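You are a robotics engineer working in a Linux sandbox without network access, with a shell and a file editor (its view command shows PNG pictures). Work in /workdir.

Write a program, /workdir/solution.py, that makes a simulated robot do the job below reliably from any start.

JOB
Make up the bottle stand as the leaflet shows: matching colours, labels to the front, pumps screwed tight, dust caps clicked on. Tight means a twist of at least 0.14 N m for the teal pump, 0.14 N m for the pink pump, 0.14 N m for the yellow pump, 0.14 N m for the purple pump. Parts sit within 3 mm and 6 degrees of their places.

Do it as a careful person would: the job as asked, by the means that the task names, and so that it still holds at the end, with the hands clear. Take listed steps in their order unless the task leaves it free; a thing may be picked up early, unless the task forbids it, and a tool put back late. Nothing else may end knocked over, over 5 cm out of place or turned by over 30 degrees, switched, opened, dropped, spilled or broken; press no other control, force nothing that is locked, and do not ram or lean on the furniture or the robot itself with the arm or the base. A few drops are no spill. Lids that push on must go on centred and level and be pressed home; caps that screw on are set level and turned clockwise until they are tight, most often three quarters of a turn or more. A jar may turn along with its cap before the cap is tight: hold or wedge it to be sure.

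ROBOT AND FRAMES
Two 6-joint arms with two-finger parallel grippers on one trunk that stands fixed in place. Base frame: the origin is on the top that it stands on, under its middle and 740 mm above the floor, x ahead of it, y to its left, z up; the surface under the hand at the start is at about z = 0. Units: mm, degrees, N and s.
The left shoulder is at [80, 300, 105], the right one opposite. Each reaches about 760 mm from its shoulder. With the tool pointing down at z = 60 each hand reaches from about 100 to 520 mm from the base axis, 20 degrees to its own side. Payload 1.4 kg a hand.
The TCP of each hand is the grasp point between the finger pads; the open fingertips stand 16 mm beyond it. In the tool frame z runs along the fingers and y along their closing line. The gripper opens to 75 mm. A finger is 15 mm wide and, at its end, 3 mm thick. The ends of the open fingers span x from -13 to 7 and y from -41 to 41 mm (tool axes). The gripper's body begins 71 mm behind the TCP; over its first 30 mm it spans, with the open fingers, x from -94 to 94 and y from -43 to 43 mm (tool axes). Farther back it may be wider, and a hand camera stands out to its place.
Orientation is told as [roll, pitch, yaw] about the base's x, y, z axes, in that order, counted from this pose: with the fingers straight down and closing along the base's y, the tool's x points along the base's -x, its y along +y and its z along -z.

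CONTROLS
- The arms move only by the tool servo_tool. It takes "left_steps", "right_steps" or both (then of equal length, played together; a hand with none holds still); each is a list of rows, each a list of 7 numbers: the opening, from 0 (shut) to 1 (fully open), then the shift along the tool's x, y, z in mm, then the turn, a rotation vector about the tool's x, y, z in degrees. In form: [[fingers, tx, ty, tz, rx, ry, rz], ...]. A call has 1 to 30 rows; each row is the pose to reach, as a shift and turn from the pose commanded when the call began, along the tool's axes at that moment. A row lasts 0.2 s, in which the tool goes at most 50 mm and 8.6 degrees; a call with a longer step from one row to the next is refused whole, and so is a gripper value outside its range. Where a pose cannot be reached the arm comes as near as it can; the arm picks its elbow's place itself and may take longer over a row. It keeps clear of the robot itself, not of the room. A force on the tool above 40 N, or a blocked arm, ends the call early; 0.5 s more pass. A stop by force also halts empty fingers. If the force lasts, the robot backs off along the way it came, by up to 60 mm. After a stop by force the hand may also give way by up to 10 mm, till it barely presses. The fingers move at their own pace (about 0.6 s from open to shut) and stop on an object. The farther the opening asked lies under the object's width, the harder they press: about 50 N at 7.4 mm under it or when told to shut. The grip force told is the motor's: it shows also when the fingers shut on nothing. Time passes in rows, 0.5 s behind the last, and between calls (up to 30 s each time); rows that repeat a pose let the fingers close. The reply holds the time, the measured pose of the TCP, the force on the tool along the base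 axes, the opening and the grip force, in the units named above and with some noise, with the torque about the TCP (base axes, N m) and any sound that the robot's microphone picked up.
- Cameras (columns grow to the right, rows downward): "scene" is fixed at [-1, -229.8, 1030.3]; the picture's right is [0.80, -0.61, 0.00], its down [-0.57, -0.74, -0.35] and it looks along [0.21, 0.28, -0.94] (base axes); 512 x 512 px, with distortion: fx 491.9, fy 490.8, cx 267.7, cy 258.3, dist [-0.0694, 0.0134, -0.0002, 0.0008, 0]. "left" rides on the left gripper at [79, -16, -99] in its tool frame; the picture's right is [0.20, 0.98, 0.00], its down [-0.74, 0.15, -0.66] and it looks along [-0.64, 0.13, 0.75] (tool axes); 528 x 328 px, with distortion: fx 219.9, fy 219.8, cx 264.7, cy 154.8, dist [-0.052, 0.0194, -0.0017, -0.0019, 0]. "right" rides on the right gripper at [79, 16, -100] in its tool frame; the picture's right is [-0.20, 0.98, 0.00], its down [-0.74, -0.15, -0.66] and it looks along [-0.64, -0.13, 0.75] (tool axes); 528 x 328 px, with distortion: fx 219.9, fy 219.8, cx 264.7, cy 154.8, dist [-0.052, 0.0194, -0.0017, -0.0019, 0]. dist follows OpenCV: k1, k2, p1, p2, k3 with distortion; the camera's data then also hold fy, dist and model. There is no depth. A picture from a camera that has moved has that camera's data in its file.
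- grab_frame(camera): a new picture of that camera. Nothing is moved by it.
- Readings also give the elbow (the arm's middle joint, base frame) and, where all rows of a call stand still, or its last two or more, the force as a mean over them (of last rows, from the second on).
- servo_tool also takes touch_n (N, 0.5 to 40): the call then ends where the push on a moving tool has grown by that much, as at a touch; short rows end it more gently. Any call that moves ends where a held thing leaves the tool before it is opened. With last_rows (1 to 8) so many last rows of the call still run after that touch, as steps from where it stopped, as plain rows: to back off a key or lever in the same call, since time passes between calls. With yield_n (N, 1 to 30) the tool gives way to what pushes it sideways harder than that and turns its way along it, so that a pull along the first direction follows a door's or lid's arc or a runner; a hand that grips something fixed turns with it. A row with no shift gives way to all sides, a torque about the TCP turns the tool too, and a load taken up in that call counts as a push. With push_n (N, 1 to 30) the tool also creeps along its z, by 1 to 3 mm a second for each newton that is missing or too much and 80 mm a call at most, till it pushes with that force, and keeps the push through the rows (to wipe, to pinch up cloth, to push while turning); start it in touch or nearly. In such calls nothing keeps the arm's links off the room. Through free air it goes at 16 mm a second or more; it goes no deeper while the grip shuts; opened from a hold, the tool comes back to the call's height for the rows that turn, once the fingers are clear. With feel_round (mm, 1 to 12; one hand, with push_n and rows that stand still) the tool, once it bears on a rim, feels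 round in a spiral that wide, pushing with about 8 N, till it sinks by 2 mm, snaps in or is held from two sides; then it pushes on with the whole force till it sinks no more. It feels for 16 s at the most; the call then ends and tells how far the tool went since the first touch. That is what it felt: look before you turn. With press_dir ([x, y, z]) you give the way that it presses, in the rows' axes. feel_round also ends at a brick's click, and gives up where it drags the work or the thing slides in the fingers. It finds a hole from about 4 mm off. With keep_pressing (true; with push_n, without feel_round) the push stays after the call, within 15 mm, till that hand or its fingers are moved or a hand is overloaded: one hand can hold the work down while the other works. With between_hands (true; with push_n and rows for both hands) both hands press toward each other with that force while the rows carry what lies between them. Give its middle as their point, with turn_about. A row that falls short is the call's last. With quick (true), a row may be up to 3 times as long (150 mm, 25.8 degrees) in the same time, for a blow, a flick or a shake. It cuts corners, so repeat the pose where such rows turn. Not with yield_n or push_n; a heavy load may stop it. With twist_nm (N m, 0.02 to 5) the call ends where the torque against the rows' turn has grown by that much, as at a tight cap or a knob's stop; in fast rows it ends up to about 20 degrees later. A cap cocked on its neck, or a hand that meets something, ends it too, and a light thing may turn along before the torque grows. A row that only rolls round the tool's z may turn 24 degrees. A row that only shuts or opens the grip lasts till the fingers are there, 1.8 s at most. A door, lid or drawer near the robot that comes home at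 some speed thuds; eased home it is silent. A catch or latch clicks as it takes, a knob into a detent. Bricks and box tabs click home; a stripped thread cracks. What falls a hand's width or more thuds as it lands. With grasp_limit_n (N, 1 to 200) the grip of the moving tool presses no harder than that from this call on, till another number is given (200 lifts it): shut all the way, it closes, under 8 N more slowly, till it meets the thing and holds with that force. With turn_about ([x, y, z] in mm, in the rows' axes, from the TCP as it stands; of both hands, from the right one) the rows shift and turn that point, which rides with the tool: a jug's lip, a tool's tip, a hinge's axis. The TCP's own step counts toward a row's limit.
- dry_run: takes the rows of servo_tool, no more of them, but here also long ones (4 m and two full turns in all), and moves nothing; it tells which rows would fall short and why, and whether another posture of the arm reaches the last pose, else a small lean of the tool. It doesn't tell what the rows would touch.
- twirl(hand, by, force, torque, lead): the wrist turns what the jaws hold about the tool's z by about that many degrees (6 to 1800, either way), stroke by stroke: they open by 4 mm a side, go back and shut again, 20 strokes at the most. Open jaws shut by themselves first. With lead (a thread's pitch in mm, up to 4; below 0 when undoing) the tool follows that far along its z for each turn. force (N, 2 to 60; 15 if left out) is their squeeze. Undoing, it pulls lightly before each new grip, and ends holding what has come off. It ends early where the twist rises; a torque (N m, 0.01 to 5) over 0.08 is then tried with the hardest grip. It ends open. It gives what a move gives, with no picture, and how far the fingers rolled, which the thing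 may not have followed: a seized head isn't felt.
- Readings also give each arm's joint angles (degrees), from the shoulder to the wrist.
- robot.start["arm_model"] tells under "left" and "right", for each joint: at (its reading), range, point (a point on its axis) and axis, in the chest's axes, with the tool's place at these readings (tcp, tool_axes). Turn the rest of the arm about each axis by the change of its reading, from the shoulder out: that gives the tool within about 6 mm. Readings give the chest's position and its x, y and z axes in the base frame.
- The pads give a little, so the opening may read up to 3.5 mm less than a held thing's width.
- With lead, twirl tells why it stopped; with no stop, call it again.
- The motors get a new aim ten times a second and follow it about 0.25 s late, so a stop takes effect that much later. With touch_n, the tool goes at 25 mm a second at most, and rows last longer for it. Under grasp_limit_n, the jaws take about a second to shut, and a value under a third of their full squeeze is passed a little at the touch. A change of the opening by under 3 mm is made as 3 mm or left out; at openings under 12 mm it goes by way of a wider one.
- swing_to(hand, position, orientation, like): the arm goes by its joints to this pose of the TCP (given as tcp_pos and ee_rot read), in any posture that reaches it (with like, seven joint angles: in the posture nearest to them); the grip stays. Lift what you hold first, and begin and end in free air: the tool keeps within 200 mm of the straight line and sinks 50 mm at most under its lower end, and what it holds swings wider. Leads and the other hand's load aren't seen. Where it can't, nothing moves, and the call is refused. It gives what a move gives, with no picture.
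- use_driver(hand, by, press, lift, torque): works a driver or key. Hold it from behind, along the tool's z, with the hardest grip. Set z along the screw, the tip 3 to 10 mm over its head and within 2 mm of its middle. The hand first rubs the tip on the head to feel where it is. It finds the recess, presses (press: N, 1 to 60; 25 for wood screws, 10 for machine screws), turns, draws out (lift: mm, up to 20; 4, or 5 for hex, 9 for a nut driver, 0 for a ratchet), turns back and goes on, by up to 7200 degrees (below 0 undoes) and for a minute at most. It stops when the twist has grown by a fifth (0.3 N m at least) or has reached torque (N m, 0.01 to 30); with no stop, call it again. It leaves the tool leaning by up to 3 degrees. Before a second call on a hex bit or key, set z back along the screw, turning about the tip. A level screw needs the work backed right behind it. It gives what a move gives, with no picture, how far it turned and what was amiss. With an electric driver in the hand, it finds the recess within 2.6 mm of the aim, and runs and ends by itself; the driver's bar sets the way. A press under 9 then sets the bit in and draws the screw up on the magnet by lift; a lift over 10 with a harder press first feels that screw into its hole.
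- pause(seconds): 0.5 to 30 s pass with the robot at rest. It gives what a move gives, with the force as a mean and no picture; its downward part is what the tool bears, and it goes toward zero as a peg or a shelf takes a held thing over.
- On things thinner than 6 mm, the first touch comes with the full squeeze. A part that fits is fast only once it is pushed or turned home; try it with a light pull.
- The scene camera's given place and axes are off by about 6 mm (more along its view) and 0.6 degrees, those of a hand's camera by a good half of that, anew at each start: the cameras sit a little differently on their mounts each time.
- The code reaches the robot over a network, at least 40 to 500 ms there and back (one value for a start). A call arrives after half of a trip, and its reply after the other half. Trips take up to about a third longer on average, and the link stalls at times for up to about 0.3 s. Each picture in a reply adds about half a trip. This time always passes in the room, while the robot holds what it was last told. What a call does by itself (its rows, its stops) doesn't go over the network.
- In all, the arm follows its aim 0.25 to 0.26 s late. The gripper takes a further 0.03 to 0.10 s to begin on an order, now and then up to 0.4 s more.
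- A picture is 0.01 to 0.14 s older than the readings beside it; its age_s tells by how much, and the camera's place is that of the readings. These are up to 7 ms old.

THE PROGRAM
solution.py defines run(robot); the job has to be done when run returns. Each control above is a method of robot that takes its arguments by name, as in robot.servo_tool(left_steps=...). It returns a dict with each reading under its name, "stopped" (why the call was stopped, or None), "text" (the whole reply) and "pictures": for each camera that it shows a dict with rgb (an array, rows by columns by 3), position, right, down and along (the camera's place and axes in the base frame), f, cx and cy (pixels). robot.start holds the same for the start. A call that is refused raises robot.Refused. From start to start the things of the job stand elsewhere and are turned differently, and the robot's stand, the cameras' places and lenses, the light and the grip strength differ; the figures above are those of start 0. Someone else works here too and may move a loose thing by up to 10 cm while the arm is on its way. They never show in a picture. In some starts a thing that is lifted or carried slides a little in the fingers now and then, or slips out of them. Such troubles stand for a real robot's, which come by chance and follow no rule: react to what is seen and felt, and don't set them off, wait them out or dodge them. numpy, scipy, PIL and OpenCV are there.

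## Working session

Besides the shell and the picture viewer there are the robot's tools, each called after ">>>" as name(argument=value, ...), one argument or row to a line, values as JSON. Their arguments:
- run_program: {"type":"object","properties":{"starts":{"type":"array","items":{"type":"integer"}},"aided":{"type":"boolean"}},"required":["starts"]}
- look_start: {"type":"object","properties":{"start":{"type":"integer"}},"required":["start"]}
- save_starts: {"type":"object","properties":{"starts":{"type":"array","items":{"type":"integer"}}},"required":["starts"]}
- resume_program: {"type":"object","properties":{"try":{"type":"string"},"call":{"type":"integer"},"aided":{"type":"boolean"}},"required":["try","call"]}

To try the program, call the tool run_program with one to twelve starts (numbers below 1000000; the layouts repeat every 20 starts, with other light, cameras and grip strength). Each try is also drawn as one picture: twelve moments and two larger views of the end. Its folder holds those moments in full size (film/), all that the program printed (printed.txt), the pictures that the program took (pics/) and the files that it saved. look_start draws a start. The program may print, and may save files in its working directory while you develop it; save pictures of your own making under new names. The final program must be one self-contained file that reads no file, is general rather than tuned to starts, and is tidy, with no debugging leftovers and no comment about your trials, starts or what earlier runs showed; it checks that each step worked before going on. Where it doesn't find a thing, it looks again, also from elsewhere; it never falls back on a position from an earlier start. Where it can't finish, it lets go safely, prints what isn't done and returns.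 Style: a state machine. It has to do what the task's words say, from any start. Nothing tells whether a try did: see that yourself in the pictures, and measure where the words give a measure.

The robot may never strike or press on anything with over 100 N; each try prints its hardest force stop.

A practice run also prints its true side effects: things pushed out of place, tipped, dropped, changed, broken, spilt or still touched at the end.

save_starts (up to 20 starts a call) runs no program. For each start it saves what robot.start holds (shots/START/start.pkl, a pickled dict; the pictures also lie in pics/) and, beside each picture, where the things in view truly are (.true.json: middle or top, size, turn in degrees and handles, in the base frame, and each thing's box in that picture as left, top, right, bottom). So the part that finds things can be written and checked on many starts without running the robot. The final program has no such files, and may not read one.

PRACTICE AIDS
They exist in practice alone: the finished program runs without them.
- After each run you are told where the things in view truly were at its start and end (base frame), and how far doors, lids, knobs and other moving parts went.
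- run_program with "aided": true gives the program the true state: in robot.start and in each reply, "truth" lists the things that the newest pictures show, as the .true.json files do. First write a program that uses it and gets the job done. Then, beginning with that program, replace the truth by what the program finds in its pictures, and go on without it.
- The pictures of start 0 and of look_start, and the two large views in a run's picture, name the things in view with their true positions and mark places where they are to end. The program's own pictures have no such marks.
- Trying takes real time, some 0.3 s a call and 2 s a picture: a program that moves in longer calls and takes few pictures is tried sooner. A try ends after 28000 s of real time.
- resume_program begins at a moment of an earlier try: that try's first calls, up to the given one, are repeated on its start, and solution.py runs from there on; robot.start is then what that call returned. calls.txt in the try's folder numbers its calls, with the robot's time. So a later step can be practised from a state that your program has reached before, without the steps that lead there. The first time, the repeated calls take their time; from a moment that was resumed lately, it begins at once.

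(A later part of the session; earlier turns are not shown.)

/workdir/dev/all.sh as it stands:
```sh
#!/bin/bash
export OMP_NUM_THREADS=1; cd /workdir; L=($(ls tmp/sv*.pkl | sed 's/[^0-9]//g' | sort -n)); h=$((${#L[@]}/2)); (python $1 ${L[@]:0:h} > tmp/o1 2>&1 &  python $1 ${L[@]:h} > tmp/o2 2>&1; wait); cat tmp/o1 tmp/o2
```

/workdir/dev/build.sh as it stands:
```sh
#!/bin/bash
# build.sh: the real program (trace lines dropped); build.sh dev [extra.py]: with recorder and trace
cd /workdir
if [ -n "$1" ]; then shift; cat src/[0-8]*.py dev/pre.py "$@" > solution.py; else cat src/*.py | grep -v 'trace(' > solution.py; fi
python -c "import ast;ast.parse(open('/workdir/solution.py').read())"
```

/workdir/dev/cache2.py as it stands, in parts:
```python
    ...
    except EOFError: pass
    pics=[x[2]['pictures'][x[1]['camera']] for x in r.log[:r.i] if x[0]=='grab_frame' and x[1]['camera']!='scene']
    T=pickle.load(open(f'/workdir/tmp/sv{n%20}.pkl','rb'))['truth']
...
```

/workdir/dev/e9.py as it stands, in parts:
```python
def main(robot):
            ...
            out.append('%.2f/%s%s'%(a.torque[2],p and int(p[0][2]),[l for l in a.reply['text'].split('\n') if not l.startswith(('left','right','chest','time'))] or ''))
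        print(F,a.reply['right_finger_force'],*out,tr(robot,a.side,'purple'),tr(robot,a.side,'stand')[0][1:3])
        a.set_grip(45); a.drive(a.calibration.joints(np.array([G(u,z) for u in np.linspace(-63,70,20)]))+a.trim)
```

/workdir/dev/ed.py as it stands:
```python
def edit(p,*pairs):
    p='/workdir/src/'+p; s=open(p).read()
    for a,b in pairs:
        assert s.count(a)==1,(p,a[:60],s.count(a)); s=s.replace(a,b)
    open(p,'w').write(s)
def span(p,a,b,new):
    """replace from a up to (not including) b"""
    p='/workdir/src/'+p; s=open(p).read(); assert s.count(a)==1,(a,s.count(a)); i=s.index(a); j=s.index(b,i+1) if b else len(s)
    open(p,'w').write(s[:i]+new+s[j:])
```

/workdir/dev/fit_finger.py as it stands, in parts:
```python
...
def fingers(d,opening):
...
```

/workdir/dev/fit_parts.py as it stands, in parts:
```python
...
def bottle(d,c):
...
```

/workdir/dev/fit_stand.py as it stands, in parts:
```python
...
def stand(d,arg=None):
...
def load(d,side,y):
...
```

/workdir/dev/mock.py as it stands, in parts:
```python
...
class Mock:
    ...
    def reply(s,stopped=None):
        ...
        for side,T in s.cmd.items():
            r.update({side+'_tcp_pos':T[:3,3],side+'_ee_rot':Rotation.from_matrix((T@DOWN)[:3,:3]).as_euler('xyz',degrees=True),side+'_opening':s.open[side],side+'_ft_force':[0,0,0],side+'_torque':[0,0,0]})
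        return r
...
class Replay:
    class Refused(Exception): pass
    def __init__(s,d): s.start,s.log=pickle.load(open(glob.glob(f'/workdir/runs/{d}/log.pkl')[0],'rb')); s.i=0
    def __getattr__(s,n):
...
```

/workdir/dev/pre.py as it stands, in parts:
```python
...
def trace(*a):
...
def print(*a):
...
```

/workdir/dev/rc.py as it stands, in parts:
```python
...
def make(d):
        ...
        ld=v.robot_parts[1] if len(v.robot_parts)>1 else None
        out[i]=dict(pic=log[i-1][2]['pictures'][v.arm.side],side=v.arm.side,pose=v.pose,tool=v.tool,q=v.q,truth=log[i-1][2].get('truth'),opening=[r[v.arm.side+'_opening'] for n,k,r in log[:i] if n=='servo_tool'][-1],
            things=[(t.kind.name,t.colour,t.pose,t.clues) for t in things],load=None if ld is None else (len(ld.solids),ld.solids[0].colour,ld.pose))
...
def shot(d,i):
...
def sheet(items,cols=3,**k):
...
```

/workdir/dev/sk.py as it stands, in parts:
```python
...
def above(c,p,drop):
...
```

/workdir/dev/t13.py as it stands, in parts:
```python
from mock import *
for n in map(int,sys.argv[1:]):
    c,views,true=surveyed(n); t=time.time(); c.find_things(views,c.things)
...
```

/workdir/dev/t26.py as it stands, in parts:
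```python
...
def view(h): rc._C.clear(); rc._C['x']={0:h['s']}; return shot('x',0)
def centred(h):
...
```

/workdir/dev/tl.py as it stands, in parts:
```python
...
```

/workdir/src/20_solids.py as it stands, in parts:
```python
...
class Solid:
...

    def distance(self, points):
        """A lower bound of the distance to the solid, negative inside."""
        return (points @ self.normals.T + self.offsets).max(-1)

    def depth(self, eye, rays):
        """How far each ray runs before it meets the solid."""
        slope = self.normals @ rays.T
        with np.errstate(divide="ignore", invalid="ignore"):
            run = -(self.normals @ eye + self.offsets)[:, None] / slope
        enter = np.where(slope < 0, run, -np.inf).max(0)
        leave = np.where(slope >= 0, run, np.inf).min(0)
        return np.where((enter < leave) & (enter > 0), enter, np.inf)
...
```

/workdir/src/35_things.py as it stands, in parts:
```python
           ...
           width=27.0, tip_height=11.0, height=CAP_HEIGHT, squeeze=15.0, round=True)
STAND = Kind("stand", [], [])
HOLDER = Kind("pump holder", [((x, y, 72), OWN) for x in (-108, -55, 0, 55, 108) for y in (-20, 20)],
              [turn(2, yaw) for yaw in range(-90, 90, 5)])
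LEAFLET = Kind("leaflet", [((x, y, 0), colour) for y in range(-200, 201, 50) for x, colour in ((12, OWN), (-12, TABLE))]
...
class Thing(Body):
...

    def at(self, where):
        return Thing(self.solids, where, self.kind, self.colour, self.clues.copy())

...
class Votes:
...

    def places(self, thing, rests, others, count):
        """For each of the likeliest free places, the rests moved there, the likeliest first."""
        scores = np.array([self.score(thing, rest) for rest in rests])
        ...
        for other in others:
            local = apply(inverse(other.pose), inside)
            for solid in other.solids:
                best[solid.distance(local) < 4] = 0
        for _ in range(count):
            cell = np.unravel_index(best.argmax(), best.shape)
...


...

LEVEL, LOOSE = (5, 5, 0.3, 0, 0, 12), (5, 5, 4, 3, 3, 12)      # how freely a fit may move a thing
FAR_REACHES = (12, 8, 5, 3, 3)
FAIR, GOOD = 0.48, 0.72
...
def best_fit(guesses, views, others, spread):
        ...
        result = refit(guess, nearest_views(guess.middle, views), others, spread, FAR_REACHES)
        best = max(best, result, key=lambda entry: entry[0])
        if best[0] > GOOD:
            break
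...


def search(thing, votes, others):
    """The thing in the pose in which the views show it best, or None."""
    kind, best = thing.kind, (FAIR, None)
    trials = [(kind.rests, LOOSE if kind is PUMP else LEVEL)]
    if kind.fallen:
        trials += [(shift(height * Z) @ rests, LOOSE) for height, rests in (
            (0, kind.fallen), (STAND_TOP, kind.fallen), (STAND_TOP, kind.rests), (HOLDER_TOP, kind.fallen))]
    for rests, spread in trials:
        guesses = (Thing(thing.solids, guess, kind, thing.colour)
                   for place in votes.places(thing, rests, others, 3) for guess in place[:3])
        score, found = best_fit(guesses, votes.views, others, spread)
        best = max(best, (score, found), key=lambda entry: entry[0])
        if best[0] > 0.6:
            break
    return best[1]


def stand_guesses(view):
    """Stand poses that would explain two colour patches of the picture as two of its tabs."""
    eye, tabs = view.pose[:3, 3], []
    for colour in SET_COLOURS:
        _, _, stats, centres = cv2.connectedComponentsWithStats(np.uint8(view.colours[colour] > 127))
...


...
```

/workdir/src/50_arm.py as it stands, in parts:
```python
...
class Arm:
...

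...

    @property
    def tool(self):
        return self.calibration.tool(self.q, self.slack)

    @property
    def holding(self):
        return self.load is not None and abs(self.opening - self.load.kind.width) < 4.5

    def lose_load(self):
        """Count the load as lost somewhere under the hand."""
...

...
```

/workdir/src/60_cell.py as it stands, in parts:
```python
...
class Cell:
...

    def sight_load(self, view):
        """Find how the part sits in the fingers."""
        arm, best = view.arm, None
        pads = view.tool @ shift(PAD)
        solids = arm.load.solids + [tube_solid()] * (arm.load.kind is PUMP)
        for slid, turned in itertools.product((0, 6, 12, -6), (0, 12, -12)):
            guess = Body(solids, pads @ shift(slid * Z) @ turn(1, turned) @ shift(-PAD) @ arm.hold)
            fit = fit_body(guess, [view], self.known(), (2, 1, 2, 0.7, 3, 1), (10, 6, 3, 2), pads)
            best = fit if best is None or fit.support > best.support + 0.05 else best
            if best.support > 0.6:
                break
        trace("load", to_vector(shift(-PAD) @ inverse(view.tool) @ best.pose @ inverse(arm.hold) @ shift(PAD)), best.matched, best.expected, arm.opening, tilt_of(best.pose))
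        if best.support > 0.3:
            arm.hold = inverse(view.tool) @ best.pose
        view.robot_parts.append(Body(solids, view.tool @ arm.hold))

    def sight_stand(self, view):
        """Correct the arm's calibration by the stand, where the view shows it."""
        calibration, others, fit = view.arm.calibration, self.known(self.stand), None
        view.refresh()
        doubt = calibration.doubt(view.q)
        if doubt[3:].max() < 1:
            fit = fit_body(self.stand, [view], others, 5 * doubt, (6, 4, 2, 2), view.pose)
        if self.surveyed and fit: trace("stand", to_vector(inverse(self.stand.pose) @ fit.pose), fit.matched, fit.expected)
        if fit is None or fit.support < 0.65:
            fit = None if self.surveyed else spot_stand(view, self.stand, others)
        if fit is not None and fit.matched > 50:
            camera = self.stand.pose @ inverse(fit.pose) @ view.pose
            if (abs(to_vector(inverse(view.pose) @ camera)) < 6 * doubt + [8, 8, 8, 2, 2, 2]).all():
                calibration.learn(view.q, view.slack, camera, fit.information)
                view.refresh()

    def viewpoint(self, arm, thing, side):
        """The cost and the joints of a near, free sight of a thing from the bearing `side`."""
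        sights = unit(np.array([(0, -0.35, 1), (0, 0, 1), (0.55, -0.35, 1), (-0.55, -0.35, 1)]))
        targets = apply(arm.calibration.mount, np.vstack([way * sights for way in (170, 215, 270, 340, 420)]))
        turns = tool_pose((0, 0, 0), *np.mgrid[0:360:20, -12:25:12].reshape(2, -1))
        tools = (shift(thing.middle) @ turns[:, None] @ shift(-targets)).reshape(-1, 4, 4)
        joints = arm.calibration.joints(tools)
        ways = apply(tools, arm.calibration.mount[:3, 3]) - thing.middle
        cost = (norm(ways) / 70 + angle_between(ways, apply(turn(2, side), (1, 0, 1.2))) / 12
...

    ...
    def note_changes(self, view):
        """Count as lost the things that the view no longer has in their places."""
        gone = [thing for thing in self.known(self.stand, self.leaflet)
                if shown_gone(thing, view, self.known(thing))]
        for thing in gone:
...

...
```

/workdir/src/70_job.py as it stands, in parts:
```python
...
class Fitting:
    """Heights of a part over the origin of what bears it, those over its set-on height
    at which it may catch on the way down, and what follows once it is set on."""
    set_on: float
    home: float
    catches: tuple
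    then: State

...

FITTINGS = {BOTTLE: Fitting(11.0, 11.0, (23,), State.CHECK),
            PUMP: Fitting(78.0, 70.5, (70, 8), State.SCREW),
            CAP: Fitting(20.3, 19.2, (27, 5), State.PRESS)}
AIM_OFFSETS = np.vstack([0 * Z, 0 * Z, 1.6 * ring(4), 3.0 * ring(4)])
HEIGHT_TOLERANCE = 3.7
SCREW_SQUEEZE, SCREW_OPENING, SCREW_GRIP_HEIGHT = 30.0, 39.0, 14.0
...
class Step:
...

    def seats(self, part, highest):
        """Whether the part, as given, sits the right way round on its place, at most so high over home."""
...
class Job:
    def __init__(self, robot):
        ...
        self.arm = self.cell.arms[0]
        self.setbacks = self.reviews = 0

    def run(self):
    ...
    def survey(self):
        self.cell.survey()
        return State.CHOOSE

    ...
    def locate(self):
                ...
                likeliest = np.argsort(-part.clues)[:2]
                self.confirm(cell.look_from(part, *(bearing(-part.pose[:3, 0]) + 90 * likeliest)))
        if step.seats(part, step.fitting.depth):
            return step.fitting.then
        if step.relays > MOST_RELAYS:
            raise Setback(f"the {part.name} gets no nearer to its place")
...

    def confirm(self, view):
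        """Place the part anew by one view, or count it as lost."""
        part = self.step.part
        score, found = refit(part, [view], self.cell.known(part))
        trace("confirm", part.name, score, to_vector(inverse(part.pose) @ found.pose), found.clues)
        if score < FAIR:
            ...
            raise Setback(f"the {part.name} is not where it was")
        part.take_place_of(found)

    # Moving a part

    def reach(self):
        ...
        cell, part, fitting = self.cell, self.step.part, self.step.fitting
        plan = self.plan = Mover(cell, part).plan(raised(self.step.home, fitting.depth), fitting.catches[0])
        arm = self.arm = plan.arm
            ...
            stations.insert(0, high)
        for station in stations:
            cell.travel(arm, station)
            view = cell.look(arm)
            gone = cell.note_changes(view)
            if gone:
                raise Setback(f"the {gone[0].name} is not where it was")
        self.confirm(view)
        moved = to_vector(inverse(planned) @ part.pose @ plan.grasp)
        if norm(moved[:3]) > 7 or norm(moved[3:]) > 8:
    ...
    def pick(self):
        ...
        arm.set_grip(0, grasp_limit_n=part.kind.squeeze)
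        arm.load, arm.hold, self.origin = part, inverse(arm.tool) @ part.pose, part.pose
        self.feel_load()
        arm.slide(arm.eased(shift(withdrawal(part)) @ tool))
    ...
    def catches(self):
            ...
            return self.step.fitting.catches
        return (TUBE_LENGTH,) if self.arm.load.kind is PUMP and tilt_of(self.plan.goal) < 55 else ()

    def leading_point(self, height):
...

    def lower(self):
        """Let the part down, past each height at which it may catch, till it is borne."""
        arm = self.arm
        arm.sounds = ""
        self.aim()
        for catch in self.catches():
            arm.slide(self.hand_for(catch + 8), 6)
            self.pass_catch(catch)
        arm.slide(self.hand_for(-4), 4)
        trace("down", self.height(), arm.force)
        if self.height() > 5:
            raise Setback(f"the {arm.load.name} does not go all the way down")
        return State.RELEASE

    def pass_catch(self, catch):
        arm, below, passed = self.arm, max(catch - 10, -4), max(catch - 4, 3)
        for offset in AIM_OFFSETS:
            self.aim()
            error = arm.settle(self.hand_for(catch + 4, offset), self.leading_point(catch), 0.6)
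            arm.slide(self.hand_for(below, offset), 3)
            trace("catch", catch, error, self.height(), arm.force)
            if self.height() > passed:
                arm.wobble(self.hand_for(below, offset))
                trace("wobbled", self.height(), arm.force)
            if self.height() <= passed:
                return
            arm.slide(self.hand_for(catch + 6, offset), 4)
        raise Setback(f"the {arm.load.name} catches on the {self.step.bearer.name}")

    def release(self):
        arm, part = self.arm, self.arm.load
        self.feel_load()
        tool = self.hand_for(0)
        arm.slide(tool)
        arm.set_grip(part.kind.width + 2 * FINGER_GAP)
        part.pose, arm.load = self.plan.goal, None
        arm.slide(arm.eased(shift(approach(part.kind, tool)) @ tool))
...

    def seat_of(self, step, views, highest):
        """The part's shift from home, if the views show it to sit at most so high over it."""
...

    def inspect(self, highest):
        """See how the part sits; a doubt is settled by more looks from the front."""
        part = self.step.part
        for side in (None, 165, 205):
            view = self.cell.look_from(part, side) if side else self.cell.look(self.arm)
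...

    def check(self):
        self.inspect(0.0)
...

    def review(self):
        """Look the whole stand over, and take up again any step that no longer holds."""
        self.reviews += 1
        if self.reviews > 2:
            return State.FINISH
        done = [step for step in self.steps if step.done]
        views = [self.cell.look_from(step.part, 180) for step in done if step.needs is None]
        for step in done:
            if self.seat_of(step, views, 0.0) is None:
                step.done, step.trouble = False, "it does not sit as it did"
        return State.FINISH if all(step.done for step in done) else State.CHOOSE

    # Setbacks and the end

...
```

```bash
cd /workdir/dev; cat t25.py t26.py; cd ../runs; for d in 021_*; do echo -n "$d: "; grep -E ' (catch|wobbled|plan) ' $d/trace.txt | awk '$2=="plan"{printf "| %s%s ", substr($3,1,2), substr($4,1,1)} $2=="catch"{printf "%s:%.0f ", $3, $5} $2=="wobbled"{printf "w%.0f ", $3}'; echo; done
```

```text
from rc import *
import re
out=[]
for d in sys.argv[1:]:
    S=shots(d); tr=open(f'../runs/{d}/trace.txt').read().split('\n'); hold=None; fresh=False; g=0
    for l in tr:
        w=l.split()
        if len(w)>1 and w[1]=='confirm': fresh=True
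        if len(w)>1 and w[1]=='load':
            i=int(w[0]); s=S[i]; n,c,P=s['load']
            if fresh:
                ch=np.array(re.search(r'\[(.*)\]',l).group(1).split(),float); hold=inverse(shift(PAD)@from_vector(ch)@shift(-PAD))@inverse(s['tool'])@P; k=0; g+=1
            fresh=False; k+=1
            if k>4: continue
            name={1:'dust cap',4:'refill bottle',5:'pump'}[n]; name=name if n==1 else SET_COLOURS[c]+' '+name
            W=shift([320.2,[t for t in TR[int(d.split('start')[1])%20] if t['name']=='bottle stand'][0]['centre'][1],0])@inverse(s['things'][0][2])
            T=[t for t in s['truth'] if t['name']==name]; cz={1:16.7,4:43,5:-7.3}[n]
            if T: t=min(T,key=lambda t:norm(t['centre']-apply(W@P,cz*Z))); out.append(dict(d=d,i=i,g=g,k=k,s=s,hold=hold,true=apply(inverse(W),t['centre']),tilt=t['tilt'],cz=cz))
pickle.dump(out,open('../tmp/held.pkl','wb'))
from rc import *
import rc
H=pickle.load(open('../tmp/held.pkl','rb'))
def view(h): rc._C.clear(); rc._C['x']={0:h['s']}; return shot('x',0)
def centred(h):
    hold=h['hold']; return shift(-apply(hold,apply(inverse(hold),PAD)[2]*Z)[1]*Y)@hold
def fitter(spread,reaches=(6,3,2)):
    def f(h):
        v,th=h['v']; P=v.tool@centred(h); fr=pose((v.tool@turn(1,0))[:3,:3],apply(v.tool,PAD)); fr=standing(fr[:3,3],bearing(v.tool[:3,1])-90)
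        fit=fit_body(Body(v.load.solids,P),[v],th,spread,reaches,fr); h['sup']=fit.support; return inverse(v.tool)@fit.pose
    return f
M={'kin':lambda h:h['hold'],'cen':centred,'z':fitter((0,0,1,0,0,0)),'yz':fitter((0,.5,1,0,0,0)),'xy':fitter((1,.5,0,0,0,0)),'xyz':fitter((.15,.3,.15,.1,.1,.3))}
if __name__=='__main__':
  for n in (4,5,1):
    hs=[h for h in H if h['s']['load'][0]==n and h['k']>1]; E={m:[] for m in M}
    for h in hs:
        h['v']=view(h); T=h['s']['tool']
        for m,f in M.items():
            e=apply(turn(2,90-bearing(T[:3,1])),h['true']-apply(T@f(h),h['cz']*Z)); E[m].append([*(e*[1,-1 if h['s']['side']=='left' else 1,1]),h.get('sup',0)])
        del h['v']
    for m in M: e=np.array(E[m]); print(n,m,'mean',e[:,:3].mean(0),'sd',e[:,:3].std(0),'max',abs(e[:,:3]).max(0).round(1),'sup',np.percentile(e[:,3],[0,10,50]))
021_start40: | teb 23:16 | pib 23:17 | yeb 23:16 | pub 23:13 | tep 70:57 8:9 w9 8:8 w8 8:8 w8 8:9 w8 8:8 w8 8:8 w3 | pip 70:57 8:10 w10 8:10 w10 8:0 | yep 70:59 8:10 w10 8:10 w10 8:11 w11 8:11 w11 8:4 w4 | pup 70:59 8:11 w11 8:11 w11 8:11 w10 8:10 w10 8:3 | duc 27:19 5:1 | duc 27:16 5:0 | duc 27:18 5:0 | duc 27:18 5:-0 
021_start41: | teb 23:15 | pib 23:16 | yeb 23:18 | pub 23:15 | tep 70:60 8:9 w9 8:10 w9 8:7 w7 8:0 | pip 70:61 8:9 w9 8:0 | yep 70:61 8:6 w-0 | pup 70:59 8:0 | duc | duc | duc 27:19 5:7 w6 5:0 | duc 27:17 5:1 | duc | duc | duc | duc | duc | duc | duc 
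021_start46: | teb 23:16 | pib 23:16 | yeb 23:16 | pub 23:13 | tep 70:58 8:7 w6 8:7 w7 8:7 w7 8:7 w8 8:7 w7 8:8 w7 8:8 w8 8:8 w7 8:8 w7 8:7 w7 70:57 8:8 w7 8:8 w7 8:1 | pip 70:58 8:1 | yep 70:60 8:2 | pup 70:60 8:1 | duc 27:15 5:1 | duc 27:16 5:-0 | duc 27:20 5:5 w5 5:5 w5 5:5 w5 5:4 w4 5:4 w4 5:4 w4 5:6 w6 5:4 w4 5:3 | duc | duc 27:26 w26 27:26 w26 27:26 w26 27:27 w27 27:27 w27 27:27 w27 27:27 w27 27:27 w27 27:27 w27 27:27 w27 | duc | duc 27:20 5:-2 
021_start48: | teb 23:15 | pib 23:12 23:14 | yeb 23:13 | pub | pub 23:16 | tep 70:59 8:1 | pip 70:59 8:2 | yep 70:60 8:2 | pup 70:60 8:1 | duc 27:16 5:-0 | duc 27:17 5:1 | duc 27:18 5:1 | duc 27:17 5:-1 | teb 23:18 | teb | yeb | yeb 23:19 23:18 
021_start50: | teb 23:16 | pib 23:15 | yeb | yeb 23:16 | pub 23:13 | tep 70:61 8:0 | pip 70:60 8:10 w10 8:3 | yep 70:58 8:-0 | pup 70:58 8:11 w11 8:11 w11 8:12 w12 8:11 w11 8:11 w11 8:5 w5 8:4 w4 8:4 w3 | duc | duc | duc 27:14 5:1 | duc 27:15 5:0 | duc 27:18 5:-2 | duc | duc 27:15 5:-1 
021_start54: | teb 23:16 | pib 23:16 | yeb 23:16 | pub 23:16 | tep 70:61 8:1 | pip 70:60 8:0 | yep 70:57 8:1 | pup 70:60 8:2 | duc 27:18 5:6 w0 | duc 27:13 5:1 | duc | duc | duc 27:16 5:2 | duc | duc 
```

```bash
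cd /workdir/dev; cat > t32.py <<'E'
from t26 import *
M['xz']=fitter((.3,.5,1,0,0,0)); M['yz2']=fitter((0,.5,1,0,0,0),(4,2,2))
for n in (5,1):
    hs=[h for h in H if h['s']['load'][0]==n and h['k']==4]; E={m:[] for m in M}
    for h in hs:
        h['v']=v,th=view(h); T=h['s']['tool']; P=T@h['hold']
        B=[t for t in th if t.kind is (BOTTLE if n==5 else PUMP) and norm(t.pose[:2,3]-P[:2,3])<10]
        if not B: continue
        b=B[0]; fit=fit_body(b,[v],[t for t in th if t is not b]+[Body(v.load.solids,P)],(0.5,0.5,0.3,0,0,0.5),(5,3,2))
        W=shift([320.2,[t for t in TR[int(h['d'].split('start')[1])%20] if t['name']=='bottle stand'][0]['centre'][1],0])@inverse(h['s']['things'][0][2])
        tb=[t for t in h['s']['truth'] if t['name']==SET_COLOURS[b.colour]+(' refill bottle' if n==5 else ' pump')][0]
        eb=apply(inverse(W),tb['centre'])-apply(fit.pose,(43 if n==5 else -7.3)*Z)
        for m,f in M.items():
            e=apply(turn(2,90-bearing(T[:3,1])),h['true']-apply(T@f(h),h['cz']*Z)-eb); E[m].append([*(e*[1,-1 if h['s']['side']=='left' else 1,1]),h.get('sup',0)])
        del h['v']
    for m in M: e=np.array(E[m]); print(n,len(e),m,'mean',e[:,:3].mean(0),'sd',e[:,:3].std(0),'max',abs(e[:,:3]).max(0).round(1),'sup',np.percentile(e[:,3],[0,10,50]))
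E
python t32.py
```

```text
5 24 kin mean [-0.17  0.1  -0.95] sd [0.86 0.68 0.58] max [2.2 1.7 2.1] sup [0. 0. 0.]
5 24 cen mean [-0.17  0.14 -0.95] sd [0.86 0.44 0.58] max [2.2 1.1 2.1] sup [0. 0. 0.]
5 24 z mean [-0.17  0.14 -1.28] sd [0.86 0.44 0.6 ] max [2.2 1.1 2.3] sup [0.45 0.48 0.62]
5 24 yz mean [-0.17  0.22 -1.26] sd [0.86 0.49 0.65] max [2.2 1.4 2.3] sup [0.44 0.52 0.61]
5 24 xy mean [-0.78  0.31 -0.95] sd [1.27 0.54 0.58] max [2.9 1.5 2.1] sup [0.49 0.55 0.64]
5 24 xyz mean [-0.2   0.18 -0.99] sd [0.86 0.46 0.54] max [2.2 1.1 2.2] sup [0.26 0.44 0.6 ]
5 24 xz mean [-0.2   0.22 -1.24] sd [0.86 0.48 0.66] max [2.1 1.2 2.3] sup [0.44 0.51 0.62]
5 24 yz2 mean [-0.17  0.13 -1.23] sd [0.86 0.48 0.74] max [2.2 1.2 2.3] sup [0.44 0.56 0.62]
1 21 kin mean [-0.48  0.19  0.4 ] sd [2.17 1.07 1.91] max [6.8 2.8 3.6] sup [0. 0. 0.]
1 21 cen mean [-0.48  0.08  0.4 ] sd [2.17 0.93 1.91] max [6.8 2.1 3.7] sup [0. 0. 0.]
1 21 z mean [-0.48  0.08 -0.28] sd [2.17 0.93 1.56] max [6.8 2.1 4.6] sup [0.35 0.47 0.71]
1 21 yz mean [-0.48  0.16 -0.36] sd [2.17 0.98 1.54] max [6.8 2.3 4.6] sup [0.38 0.51 0.71]
1 21 xy mean [-1.17  0.33  0.4 ] sd [2.12 0.88 1.91] max [6.9 1.7 3.7] sup [0.3  0.41 0.71]
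1 21 xyz mean [-0.52  0.13  0.35] sd [2.16 0.97 1.91] max [6.8 2.5 3.6] sup [0.21 0.38 0.59]
1 21 xz mean [-0.59  0.21 -0.23] sd [2.09 0.96 1.53] max [6.7 2.1 4.6] sup [0.4  0.51 0.72]
1 21 yz2 mean [-0.48  0.18 -0.34] sd [2.17 0.97 1.25] max [6.8 2.3 2.1] sup [0.38 0.51 0.69]
```

```bash
cd /workdir/dev; cat > t33.py <<'E'
from t26 import *
import re
V={'none':None,'level':LEVEL,'iso':(3,3,3,0,0,12),'iso1':(1,1,1,0,0,12),'iso.3':(.3,.3,.3,0,0,12),'z':(.3,.3,1,0,0,12),'iso.15':(.15,.15,.15,0,0,12)}
for n in (5,1):
    hs=[h for h in H if h['s']['load'][0]==n and h['k']==3]; E={m:[] for m in V}
    for h in hs:
        L=[l for l in open(f"../runs/{h['d']}/trace.txt") if ' confirm ' in l and '##' not in l and int(l.split()[0])<h['i']][-1]; ci=int(L.split()[0]); ch=np.array(re.search(r'\[(.*?)\]',L).group(1).split(),float)
        v,th=shot(h['d'],ci); part=min([t for t in th if t.kind is (PUMP if n==5 else CAP)],key=lambda t:norm(t.pose[:2,3]-v.tool[:2,3])); T=h['s']['tool']
        old=part.at(part.pose); old.take_place_of(part.at(part.pose@from_vector(ch)))
        for m,sp in V.items():
            new=part.pose if sp is None else refit(part,[v],[t for t in th if t is not part],sp)[1].pose
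            hold=centred(dict(hold=h['hold']@inverse(old.pose)@new))
            E[m].append(apply(turn(2,90-bearing(T[:3,1])),h['true']-apply(T@hold,h['cz']*Z)))
    for m in V: e=np.array(E[m]); print(n,len(e),m,'mean',e.mean(0),'sd',e.std(0),'max',abs(e).max(0).round(1),e[:,0].round().astype(int) if n==1 else '')
E
python t33.py
```

```text
5 24 none mean [-0.82  0.29 -0.1 ] sd [0.64 0.7  0.72] max [2.3 1.3 1.6] 
5 24 level mean [-0.73  0.3  -0.13] sd [0.76 0.7  0.65] max [2.4 1.3 1.6] 
5 24 iso mean [-0.73  0.3  -0.15] sd [0.74 0.7  0.57] max [2.5 1.3 1.1] 
5 24 iso1 mean [-0.77  0.3  -0.12] sd [0.63 0.7  0.55] max [2.4 1.3 1.2] 
5 24 iso.3 mean [-0.82  0.31 -0.08] sd [0.57 0.7  0.58] max [2.3 1.3 1.4] 
5 24 z mean [-0.81  0.31 -0.1 ] sd [0.61 0.7  0.61] max [2.3 1.3 1.2] 
5 24 iso.15 mean [-0.86  0.32 -0.12] sd [0.59 0.7  0.64] max [2.3 1.3 1.5] 
1 22 none mean [0.02 0.54 1.12] sd [2.22 1.46 1.84] max [7.9 2.3 4.5] [-2 -1 -1  0  0  1  2  2  5  2  1 -1  0  0  1  0 -1  0 -8  1  0 -1]
1 22 level mean [-0.43  0.54  1.13] sd [2.05 1.46 1.85] max [6.6 2.4 4.4] [-4 -3  1  0 -1  2  1  1  3  1  1 -2 -1 -1  1  0 -1 -1 -7  1  2 -1]
1 22 iso mean [-0.5   0.54  1.25] sd [1.74 1.46 1.63] max [6.3 2.4 4.5] [-2 -1 -1  0  0  1  1  1  3  1  0 -1 -2 -1  0  0 -2 -1 -6  1 -1 -1]
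1 22 iso1 mean [-0.33  0.54  1.  ] sd [1.98 1.46 1.7 ] max [7.7 2.3 4.3] [-2 -2  0  0 -1  2  2  1  3  1  1 -1 -1 -1  1  0 -1 -1 -8  1  0 -1]
1 22 iso.3 mean [-0.13  0.54  1.06] sd [2.14 1.46 1.75] max [7.7 2.3 4.3] [-2 -1  0  0  0  1  2  1  4  1  1 -1 -1 -1  1  0 -1  0 -8  1  0 -1]
1 22 z mean [-0.09  0.54  0.88] sd [2.13 1.46 1.57] max [7.8 2.3 3.7] [-1 -1 -1  0  0  1  2  2  4  1  1 -1 -1 -1  1  0 -1  0 -8  1  0 -1]
1 22 iso.15 mean [-0.    0.54  1.11] sd [2.2  1.46 1.84] max [7.8 2.3 4.4] [-2 -1 -1  0  0  1  2  2  5  1  1 -1  0  0  1  0 -1  0 -8  1  0 -1]
```

```bash
cd /workdir/dev; awk '$1>=950 && $1<=985' ../runs/021_start46/trace.txt | grep -v stand | cut -c1-110; python tl.py 021_start46 950 1050 cap | sed -E 's/\(cap 3[12][0-9] -?[0-9]+ 118[^)]*\) ?//g' | cut -c1-120; cat > t28.py <<'E'
from rc import *
d=sys.argv[1]; sheet([(d,int(i)) for i in sys.argv[2:]],snap=0)
E
```

```text
954 plan dust cap right -20 1.91 0
956 confirm dust cap 0.76 [ 0.48 -1.03 0. -0. 0. 1.11] [0. 0. 0. 0.]
961 load [ -5.4 -0.52 -3.05 0.34 -20.81 0.39] 48 60 26.90 20.73
961 carry 2.55 2.55
963 load [-0.77 0.04 1.15 -0.17 -0.68 -0.31] 52 60 26.90 1.30
963 aim [0. 0. 0. 0. 0. 0.] 0 0
965 load [-0.16 -0.03 0.06 -0.21 -0.43 -0.37] 52 58 26.90 0.99
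965 aim [0. 0. 0. 0. 0. 0.] 0 0
967 catch 27 0.59 25.82 [ 2.7 -0.5 4.5]
968 wobbled 25.78 [ 0.3 -0.2 1.7]
970 load [ 0.04 -0.02 -0.56 -0.1 -0.21 -0.18] 48 58 26.90 0.84
970 aim [0. 0. 0. 0. 0. 0.] 0 0
974 catch 27 0.44 26.15 [ 0.5 -0.1 3.9]
975 wobbled 26.24 [0.7 0. 2.7]
977 load [-0.09 0. 0.24 -0.06 -0.83 -0.1 ] 48 58 26.90 0.20
977 aim [0. 0. 0. 0. 0. 0.] 0 0
982 catch 27 0.49 26.14 [ 0.6 -0.4 3.5]
983 wobbled 26.33 [-0.3 -0.1 1.3]
985 load [ 0.49 -0.01 -0.48 0.27 1.19 0.5 ] 48 58 26.90 2.10
985 aim [0. 0. 0. 0. 0. 0.] 0 0
950 r [(cap 148 -360 17 -115 0) ]
961 r [(cap 149 -362 56 -115 0) ]
963 r [(cap 319 -99 167 -132 21) ]
965 r [(cap 317 -98 161 -132 22) ]
970 r [(cap 318 -97 157 -133 24) ]
977 r [(cap 318 -95 158 -133 23) ]
985 r [(cap 320 -96 157 -133 24) ]
991 r [(cap 318 -94 157 -133 23) ]
997 r [(cap 316 -96 156 -133 23) ]
1002 r [(cap 318 -97 156 -133 23) ]
1007 r [(cap 321 -95 158 -133 23) ]
1014 r [(cap 318 -92 157 -133 23) ]
1023 r [(cap 315 -95 157 -133 24) ]
1030 r [(cap 318 -98 167 -133 24) ]
1032 r [(cap 148 -354 36 -117 23) ]
1042 r [(cap 142 -348 17 -112 0) ]
```

```bash
cd /workdir/dev; cat > ev.py <<'E'
# ev.py PREFIX: things that jumped while no hand was near, and slips of held things (by truth)
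from lib import *
for d in sorted(glob.glob(f'/workdir/runs/{sys.argv[1]}*')):
    try: start,log=pickle.load(open(d+'/log.pkl','rb'))
    except Exception: continue
    known={}; caps=[]; out=[]; hands=[]; shut=-1
    for i,(n,k,r) in enumerate(log,1):
        if n=='servo_tool':
            hands+=[(i,np.array(r[s+'_tcp_pos'])) for s in ('left','right') if r[s+'_finger_force']>5]
        if n!='grab_frame': continue
        for t in r.get('truth',[]):
            c=np.array(t['centre'],float); nm=t['name']
            if 'cap' in nm:
                if not any(norm(c-u)<4 for u in caps):
                    if i>115 and not any(norm(c-h)<45 for j,h in hands if j>i-40): out.append(f"{i} cap at {t['centre']} tilt {t['tilt']}")
                    caps.append(c)
                continue
            if nm in known:
                j,u=known[nm]
                if norm(c-u)>3 and not any(norm(c-h)<75 for jj,h in hands if jj>=j-1): out.append(f"{i} {nm} {u.astype(int).tolist()}->{t['centre']} tilt {t['tilt']}")
            known[nm]=(i,c)
    if out: print(d.split('/')[-1],'; '.join(out[:6]).replace(',','').replace('refill ',''))
E
python ev.py 01; python ev.py 02
```

```text
018_start25 387 teal pump [340 86 98]->[278.0 102.0 54.0] tilt 90
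021_start46 865 yellow bottle [320 -35 55]->[323.0 -35.0 57.0] tilt 5; 887 yellow bottle [323 -35 57]->[320.0 -34.0 55.0] tilt 0
021_start48 861 cap at [313.0 2.0 153.0] tilt 4; 863 cap at [317.0 0.0 156.0] tilt 3; 1176 cap at [319.0 -133.0 149.0] tilt 1; 1178 cap at [291.0 -136.0 155.0] tilt 16; 1192 cap at [282.0 -134.0 150.0] tilt 29; 1194 cap at [278.0 -133.0 153.0] tilt 22
```

```bash
cd /workdir/dev; python tl.py 021_start41 625 900 cap | sed -E 's/\(cap 3[12][0-9] -?[0-9]+ 1[0-9][0-9][^)]*\) ?//g; s/cap //g' | awk '{k=$0; sub(/^[0-9]+ . /,"",k); if(!(k in s)){print}; s[k]=1}' | cut -c1-120; awk '$1>=625 && $1<=800' ../runs/021_start41/trace.txt | grep -E '##|plan|!!' | cut -c1-110
```

```text
630 r [(415 -246 17 -106 0) (266 -336 17 -72 0)]
636 r [(247 -253 17 157 0) (415 -246 17 -106 0) (266 -336 17 -72 0)]
640 r [(247 -253 17 157 0) (171 -340 17 -80 0) (415 -246 17 -106 0) (266 -336 17 -72 0)]
678 r [(247 -253 17 157 0) (171 -340 17 -80 0) (415 -246 17 -106 0) (263 -336 54 -72 0)]
681 r [(171 -340 17 -80 0) (415 -246 17 -106 0) ]
713 l [(415 -246 17 -106 0) ]
743 r [(413 -244 53 -106 0) ]
745 r []
791 l [(171 -340 17 -80 0) ]
802 r [(247 -253 17 157 0) (171 -340 17 -80 0) ]
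634 plan dust cap right 40 4.38 0
636 ## reach: the dust cap is not where it was
649 plan dust cap left 34 3.97 0
653 ## reach: the dust cap is not where it was
667 plan dust cap right 28 2.45 0
723 !! ['heard: snap']
732 plan dust cap right 22 1.31 0
775 !! ['heard: snap']
783 plan dust cap left 90 8.33 0
785 ## reach: the dust cap is not where it was
793 ## reach: no grasp takes the dust cap to its place
800 plan dust cap right 40 4.43 0
```

```bash
cd /workdir/runs; cat 021_*/trace.txt | grep ' stand \[' | sed 's/.*\]//' | awk '{b=($2<50)?"<50":($2<100)?"<100":($2<200)?"<200":">200"; s=int(10*$1/($2+4)); c[b" "s]++} END{for(k in c)print k,c[k]}' | sort | awk '{if($1!=l)printf "\n%s: ",$1; l=$1; printf "%s:%s ",$2,$3}'
cd ../dev; cat > e15.py <<'E'
from ed import *
span('60_cell.py','    def sight_load(self, view):','    def viewpoint(','''    def sight_load(self, view):
        """Find how the part sits in the fingers. It may have sunk; a turn needs strong evidence."""
        arm = view.arm
        pads = standing(apply(view.tool, PAD), bearing(view.tool[:3, 1]) - 90)
        solids = arm.load.solids + [tube_solid()] * (arm.load.kind is PUMP)

        def fitted(sunk, turned, spread):
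            guess = raised(pads, -sunk) @ turn(1, turned) @ inverse(pads) @ view.tool @ arm.hold
            return fit_body(Body(solids, guess), [view], self.known(), spread, (4, 2, 2), pads)

        def better(fit, rivals, margin):
            rival = max(rivals, key=lambda other: other.support)
            return rival if rival.support > fit.support + margin else fit

        sinking, slipping = (0, 0.5, 1, 0, 0, 0), (1, 0.5, 2, 0, 3, 0)
        best = fitted(0, 0, sinking)
        if best.support < 0.75:
            best = better(best, [fitted(sunk, 0, sinking) for sunk in (-4, 4, 8, 13)], 0.1)
        if best.support < 0.4:
            best = better(best, [fitted(sunk, turned, slipping) for sunk in (0, 5, 10)
                                 for turned in (0, 10, -10, 22, -22)], 0.3)
        trace("load", to_vector(inverse(pads) @ best.pose @ inverse(view.tool @ arm.hold) @ pads), best.matched, best.expected, arm.opening, tilt_of(best.pose))
        if best.support > 0.3:
            arm.hold = inverse(view.tool) @ best.pose
        view.robot_parts.append(Body(solids, view.tool @ arm.hold))

    def sight_stand(self, view):
        """Correct the arm's calibration by the stand, where the view shows it."""
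        calibration, others, fit = view.arm.calibration, self.known(self.stand), None
        view.refresh()
        doubt = calibration.doubt(view.q)
        if doubt[3:].max() < 1:
            fit = fit_body(self.stand, [view], others, 5 * doubt, (6, 4, 2, 2), view.pose)
        if self.surveyed and fit: trace("stand", to_vector(inverse(self.stand.pose) @ fit.pose), fit.matched, fit.expected)
        if fit is None or fit.support < 0.65:
            missing = not self.surveyed or fit is not None and fit.expected > 150 and fit.support < 0.45
            fit = spot_stand(view, self.stand, self.in_stand()) if missing else None
        if fit is not None and fit.matched > 50:
            camera = self.stand.pose @ inverse(fit.pose) @ view.pose
            if (abs(to_vector(inverse(view.pose) @ camera)) < 6 * doubt + [8, 8, 8, 2, 2, 2]).all():
                calibration.learn(view.q, view.slack, camera, fit.information)
                view.refresh()
            elif self.surveyed:
                self.follow_stand(levelled(fit.pose))

    def in_stand(self):
        return [thing for thing in self.known(self.stand) if self.stand.underlies(thing.middle)]

    def follow_stand(self, where):
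        change = where @ inverse(self.stand.pose)
        for thing in (*self.in_stand(), self.stand):
            thing.pose = change @ thing.pose
        raise Setback("the stand has been moved")

''')
edit('60_cell.py',('''self.known(self.stand, self.leaflet)
''','''self.known(self.stand, self.leaflet, *self.in_stand())
'''))
edit('35_things.py',
('''    def at(self, where):''','''    def distance(self, points):
        local = apply(inverse(self.pose), points)
        return np.min([solid.distance(local) for solid in self.solids], 0)

    def underlies(self, points):
        """Whether each point lies over or in the thing, seen from above."""
        corners = np.vstack([solid.corners for solid in self.solids])
        local = apply(inverse(self.pose), points)
        return ((local > corners.min(0)) & (local < corners.max(0)))[..., :2].all(-1)

    def at(self, where):'''),
('''    def places(self, thing, rests, others, count):
        """For each of the likeliest free places, the rests moved there, the likeliest first."""''',
'''    def places(self, thing, rests, others, count, floor=None):
        """For each of the likeliest free places, the rests moved there, the likeliest first."""'''),
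('''            local = apply(inverse(other.pose), inside)
            for solid in other.solids:
                best[solid.distance(local) < 4] = 0
''','''            best[other.distance(inside) < 4] = 0
        if floor is not None:
            best[~floor.underlies(inside)] = 0
'''),
('''        best = max(best, result, key=lambda entry: entry[0])
        if best[0] > GOOD:''','''        if result[0] > best[0] and all(other.distance(result[1].middle) > 4 for other in others):
            best = result
        if best[0] > GOOD:'''),
('''LEVEL, LOOSE = (5, 5, 0.3, 0, 0, 12), (5, 5, 4, 3, 3, 12)      # how freely a fit may move a thing
''','''# How freely a fit may move a thing
LEVEL, UNTILTED, LOOSE = (5, 5, 0.3, 0, 0, 12), (3, 3, 3, 0, 0, 12), (5, 5, 4, 3, 3, 12)
'''))
span('35_things.py','def search(thing','def stand_guesses','''def search(thing, votes, others):
    """The thing in the pose in which the views show it best, or None. Odd poses need more proof."""
    kind, best = thing.kind, (FAIR, None)
    trials = [(kind.rests, None, LOOSE if kind is PUMP else LEVEL, 0.0)]
    if kind.fallen:
        trials.append((kind.fallen, None, LOOSE if kind is PUMP else LEVEL, 0.08))
        for floor in others:
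            if floor.kind in (STAND, HOLDER):
                trials += [(raised(rests, floor.kind.height), floor, LOOSE, 0.12)
                           for rests in (kind.fallen, kind.rests)]
    for rests, floor, spread, handicap in trials:
        guesses = (Thing(thing.solids, guess, kind, thing.colour)
                   for place in votes.places(thing, rests, others, 4, floor) for guess in place[:3])
        score, found = best_fit(guesses, votes.views, others, spread)
        best = max(best, (score - handicap, found), key=lambda entry: entry[0])
        if best[0] > 0.6:
            break
    return best[1]


''')
edit('35_things.py',('STAND = Kind("stand", [], [])','STAND = Kind("stand", [], [], height=STAND_TOP)'),
('[turn(2, yaw) for yaw in range(-90, 90, 5)])','[turn(2, yaw) for yaw in range(-90, 90, 5)], height=HOLDER_TOP)'))
E
python e15.py; time ./all.sh dev/t13.py | sed 's/| 0 0[0 ]*//'
```

```text
<100: 6:3 7:4 8:27 9:70 
<200: 5:4 6:4 7:12 8:36 9:251 
<50: 0:90 2:1 3:3 4:2 5:3 6:12 7:17 8:53 9:7 
>200: 7:2 8:16 9:228 0 0 3/-0 1/-2 1/-1 1/-0 1/0 1 2 1 1 1/-0 1 0 2 1 | [2.6 3.  0.3 0.2] 18
1 0 3/0 1/1 1/0 1/0 0/-1 1 2 0 2 2/0 2 1 1 2 | [6.7 0.1 0.4 6.4] 20
2 0 3/-0 1/0 0/-0 1/0 1/0 1 1 2 0 0/0 1 1 2 2 | [6.7 0.3 0.5 0. ] 21
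3  7/1 1/-1 0/1 0/-1 2/-1 1 1 1 1 0/-0 1 1 2 1 | [5.9 2.9 0.2 6. ] 21
4  2/-0 1/0 1/-0 1/-90 1/1 1 1 1 1 0/-0 1 1 1 1 | [0.9 0.  0.  3.3] 35
5  4/0 1/-1 0/0 0/-0 0/1 1 2 1 1 1/-0 1 1 1 2 | [6.8 0.3 2.9 4.4] 19
6  1/0 0/1 0/-0 1/1 1/-2 1 1 1 9 1/-1 1 2 2 2 | [0.8 0.2 0.8 3.3] 17
7  3/-0 1/0 1/1 1/1 1/-1 1 1 1 1 0/-0 1 1 2 1 | [4.7 1.4 4.4 5.1] 16
8  2/-0 1/-1 1/1 1/1 1/1 1 2 0 2 1/0 0 1 1 3 | [2.1 1.6 1.5 4.9] 17
9 0 2/-0 0/0 1/0 1/-0 0/2 1 2 1 2 1/0 1 1 1 2 | [7.9 0.6 4.1 3.8] 17
10  2/0 1/0 1/0 1/0 1/-0 0 2 1 1 0/-0 1 1 2 2 | [5.5 1.8 2.2 7. ] 19
11  4/-0 1/-90 1/-0 1/0 0/-1 0 2 0 1 1/0 2 1 2 2 | [0.  0.9 2.9 4.2] 17
12 0 8/0 1/-1 0/-0 1/1 1/-0 0 1 0 1 1/0 0 1 1 1 | [7.4 1.8 0.1 2.8] 18
13  1/-0 1/-2 0/0 1/0 1/1 2 2 1 2 2/0 1 1 1 2 | [3.2 0.  1.9 6.4] 33
14  2/-0 1/0 0/0 1/-0 1/-0 1 3 1 2 2/-0 2 1 1 3 | [3.8 0.8 0.5 4.6] 21
15 0 2/-0 1/-0 0/0 1/0 1/0 1 2 1 1 1/-0 2 1 2 2 | [6.6 0.3 1.2 3.7] 18
16 0 3/-0 1/0 0/-0 0/-1 1/-0 1 1 1 1 0/0 1 1 1 1 | [0.7 2.  0.9 4.7] 19
17 0 5/-0 0/-1 0/1 0/-1 0/-0 1 1 1 1 1/-0 1 1 1 1 | [3.6 1.7 1.9 0.8] 19
18 0 2/1 1/0 1/1 1/-0 0/-1 0 1 1 1 1/0 1 0 2 1 | [1.9 0.  0.8 5.6] 19
19  3/0 1/-89 1/-0 0/0 0/-89 0 2 1 1 0/0 1 1 1 2 | [0.  0.8 0.8 0. ] 32
40 0 4/-0 1/-2 1/-1 1/-0 1/1 1 2 1 1 1/-0 1 0 1 1 | [2.6 2.6 0.3 0. ] 30
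41 0 3/1 0/2 1/0 1/-0 0/-1 1 2 1 2 2/0 1 1 1 2 | [6.5 0.  0.4 6.8] 17
46  1/1 1/1 0/0 1/1 0/-1 1 1 1 9 1/-0 2 2 1 2 | [0.8 0.3 0.3 4.5] 18
48  1/-0 1/-0 0/1 1/-0 1/1 1 2 1 1 1/0 2 0 1 4 | [2.  1.6 1.3 5.4] 19
50  2/0 1/0 1/0 1/0 1/0 0 1 1 1 0/-0 1 1 2 2 | [5.5 1.5 2.1 6.3] 20
54 0 2/-0 1/-0 0/0 1/0 1/-1 1 2 1 1 2/-0 1 1 1 3 | [3.9 0.8 0.5 4.9] 16
real	5m10.010s
user	9m44.766s
sys	0m3.112s
```

```bash
cd /workdir/dev; cat > e16.py <<'E'
from ed import *
edit('70_job.py',
('''    """Heights of a part over the origin of what bears it, those over its set-on height
    at which it may catch on the way down, and what follows once it is set on."""
    set_on: float
    home: float
    catches: tuple
''','''    """Heights of a part over the origin of what bears it, and what follows once it is set on."""
    set_on: float
    home: float
    catches: dict               # heights over set_on at which it may catch, and its play at each
'''),
('''Fitting(11.0, 11.0, (23,), State.CHECK)''','''Fitting(11.0, 11.0, {23: 1.6}, State.CHECK)'''),
('''(70, 8), State''','''{70: 3.5, 8: 1.2}, State'''),
('''(27, 5), State''','''{27: 3.5, 5: 1.4}, State'''),
('''AIM_OFFSETS = np.vstack([0 * Z, 0 * Z, 1.6 * ring(4), 3.0 * ring(4)])
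''','''# Aims to try, in steps of the play; a part's place is least sure across the closing line (y)
AIMS = np.array([0 * X, X, -X, 0 * X, 2 * X, -2 * X, Y, -Y, 3 * X, -3 * X, 4 * X, -4 * X])
FARTHEST_AIM = 7.5
'''),
('''    def seats(self, part, highest):''','''    @property
    def joined(self):
        """Whether the part is on what bears it and has been worked on there; it can't be lifted off."""
        return bool(self.fastened or self.turned) and norm((self.part.pose - self.home)[:3, 3] * [2, 2, 1]) < 24

    def seats(self, part, highest):'''),
('''        self.setbacks = self.reviews = 0
''','''        self.setbacks = 0
'''),
('''        self.cell.survey()
        return''','''        """Find everything; the cap nearest to the left arm is to go on the leftmost bottle."""
        self.cell.survey()
        left = self.cell.arms[0].foot[:3, 3]
        caps = sorted(self.cell.caps, key=lambda cap: np.inf if cap.lost else norm(cap.middle - left))
        for step, cap in zip(self.steps[-4:], caps):
            step.part = cap
        return'''),
('''+ 90 * likeliest)))
''','''+ 90 * likeliest)), LEVEL)
'''),
('''        if step.relays > MOST_RELAYS:''','''        if step.joined:
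            raise Setback(f"the {part.name} sits askew")
        if step.relays > MOST_RELAYS:'''),
('''    def confirm(self, view):''','''    def confirm(self, view, spread):'''),
('''refit(part, [view], self.cell.known(part))
''','''refit(part, [view], self.cell.known(part), spread)
'''),
('''        part.take_place_of(found)

    # Moving''','''        part.pose, part.clues = found.pose, found.clues

    # Moving'''),
('''fitting.depth), fitting.catches[0])''','''fitting.depth), max(fitting.catches))'''),
('''        for station in stations:
            cell.travel(arm, station)
            view = cell.look(arm)
            gone = cell.note_changes(view)
            if gone:
                raise Setback(f"the {gone[0].name} is not where it was")
        self.confirm(view)
''','''        sight = None
        for station in stations:
            cell.travel(arm, station)
            view = cell.look(arm)
            gone = cell.note_changes(view)
            if gone:
                raise Setback(f"the {gone[0].name} is not where it was")
            if len(Outline(view, part, cell.known(part)).points) > 30:
                sight = view
        if sight:
            self.confirm(sight, UNTILTED)
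'''),
('''        arm.load, arm.hold, self.origin = part, inverse(arm.tool) @ part.pose, part.pose
''','''        arm.take_load(part, self.plan.grasp)
        self.origin = part.pose
'''),
('''        return (TUBE_LENGTH,) if self.arm.load.kind is PUMP and tilt_of(self.plan.goal) < 55 else ()
''','''        return {TUBE_LENGTH: 3.0} if self.arm.load.kind is PUMP and tilt_of(self.plan.goal) < 55 else {}
'''),
('''    def inspect(self, highest):
        """See how the part sits; a doubt is settled by more looks from the front."""
        part = self.step.part
        for side in (None, 165, 205):''','''    def inspect(self, highest, sides=(None, 165, 205)):
        """See how the part sits; a doubt is settled by more looks from the front."""
        part = self.step.part
        for side in sides:'''),
)
span('70_job.py','    def lower(self):','    def release(self):','''    def lower(self):
        """Let the part down, past each height at which it may catch, till it is borne."""
        arm = self.arm
        arm.sounds = ""
        self.aim()
        for catch, play in self.catches().items():
            self.descend(catch + 8, 8)
            self.pass_catch(catch, play)
        self.descend(-4, 9)
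        trace("down", self.height(), arm.force)
        return State.RELEASE

    def descend(self, height, lag):
        """Go down by short stretches, as long as the part follows."""
        for level in np.linspace(self.height(), height, int(abs(self.height() - height) / 16) + 2)[1:]:
            self.arm.slide(self.hand_for(level), 4)
            if self.height() > level + lag:
                raise Setback(f"the {self.arm.load.name} does not go all the way down")

    def pass_catch(self, catch, play):
        arm, below, passed = self.arm, max(catch - 10, -4), max(catch - 4, 3)
        offsets = apply(turn(2, bearing(arm.tool[:3, 1]) - 90), play * AIMS)
        for offset in offsets[norm(offsets) <= FARTHEST_AIM]:
            self.aim()
            arm.settle(self.hand_for(catch + 4, offset), self.leading_point(catch), 0.6)
            arm.slide(self.hand_for(below, offset), 3)
            trace("catch", catch, *apply(turn(2, 90 - bearing(arm.tool[:3, 1])), [offset, (arm.tool @ arm.hold - self.plan.goal)[:3, 3]]).ravel(), arm.force)
            if self.height() > passed:
                arm.wobble(self.hand_for(below, offset))
                trace("wobbled", self.height(), arm.force)
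            if self.height() <= passed:
                return
            arm.slide(self.hand_for(catch + 6, offset), 4)
        raise Setback(f"the {arm.load.name} catches on the {self.step.bearer.name}")

''')
span('70_job.py','    def review(self):','    # Setbacks and the end','''    def review(self):
        """Look again at the topmost part in each pocket; a step that no longer holds is taken up again."""
        covered = [step.needs for step in self.steps if step.done or step.joined]
        for step in self.steps:
            if step.done and step not in covered:
                self.step, step.done = step, False
                self.inspect(0.0, (180, 150, 210))
                step.done = True
        return State.FINISH

''')
span('70_job.py','    def seat_of(self','    def check(self):','''    def inspect(self, highest, sides=(None, 165, 205)):
        """See that the part sits at most so high over home, and tell its shift from there.
        A doubt is settled by more looks from other sides."""
        cell, step, part = self.cell, self.step, self.step.part
        for side in sides:
            view = cell.look_from(part, side) if side else cell.look(self.arm)
            guess = Thing(part.solids, levelled(step.home, part.pose[2, 3]), part.kind, part.colour)
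            score, found = refit(guess, [view], cell.known(part), (0.5, 0.5, 6, 0.3, 0.3, 1))
            trace("seat", part.name, score, to_vector(inverse(step.home) @ found.pose), found.clues)
            if score > FAIR and step.seats(found, highest):
                return apply(inverse(step.home), found.pose[:3, 3])
        part.lost = True
        raise Setback(f"the {part.name} does not sit as it should")

''')
edit('50_arm.py',('''    def lose_load(self):''','''    def take_load(self, part, grasp):
        """Note how a part sits that was just gripped: the pads have centred and squared it."""
        pads = shift(PAD)
        miss = to_vector(inverse(self.tool @ pads) @ part.pose @ grasp @ pads) * [1, 0, 1, 0, 1, 0]
        self.load, self.hold = part, pads @ from_vector(miss) @ inverse(grasp @ pads)

    def lose_load(self):'''))
E
python e16.py; ./build.sh dev
```

```text
(no output)
```

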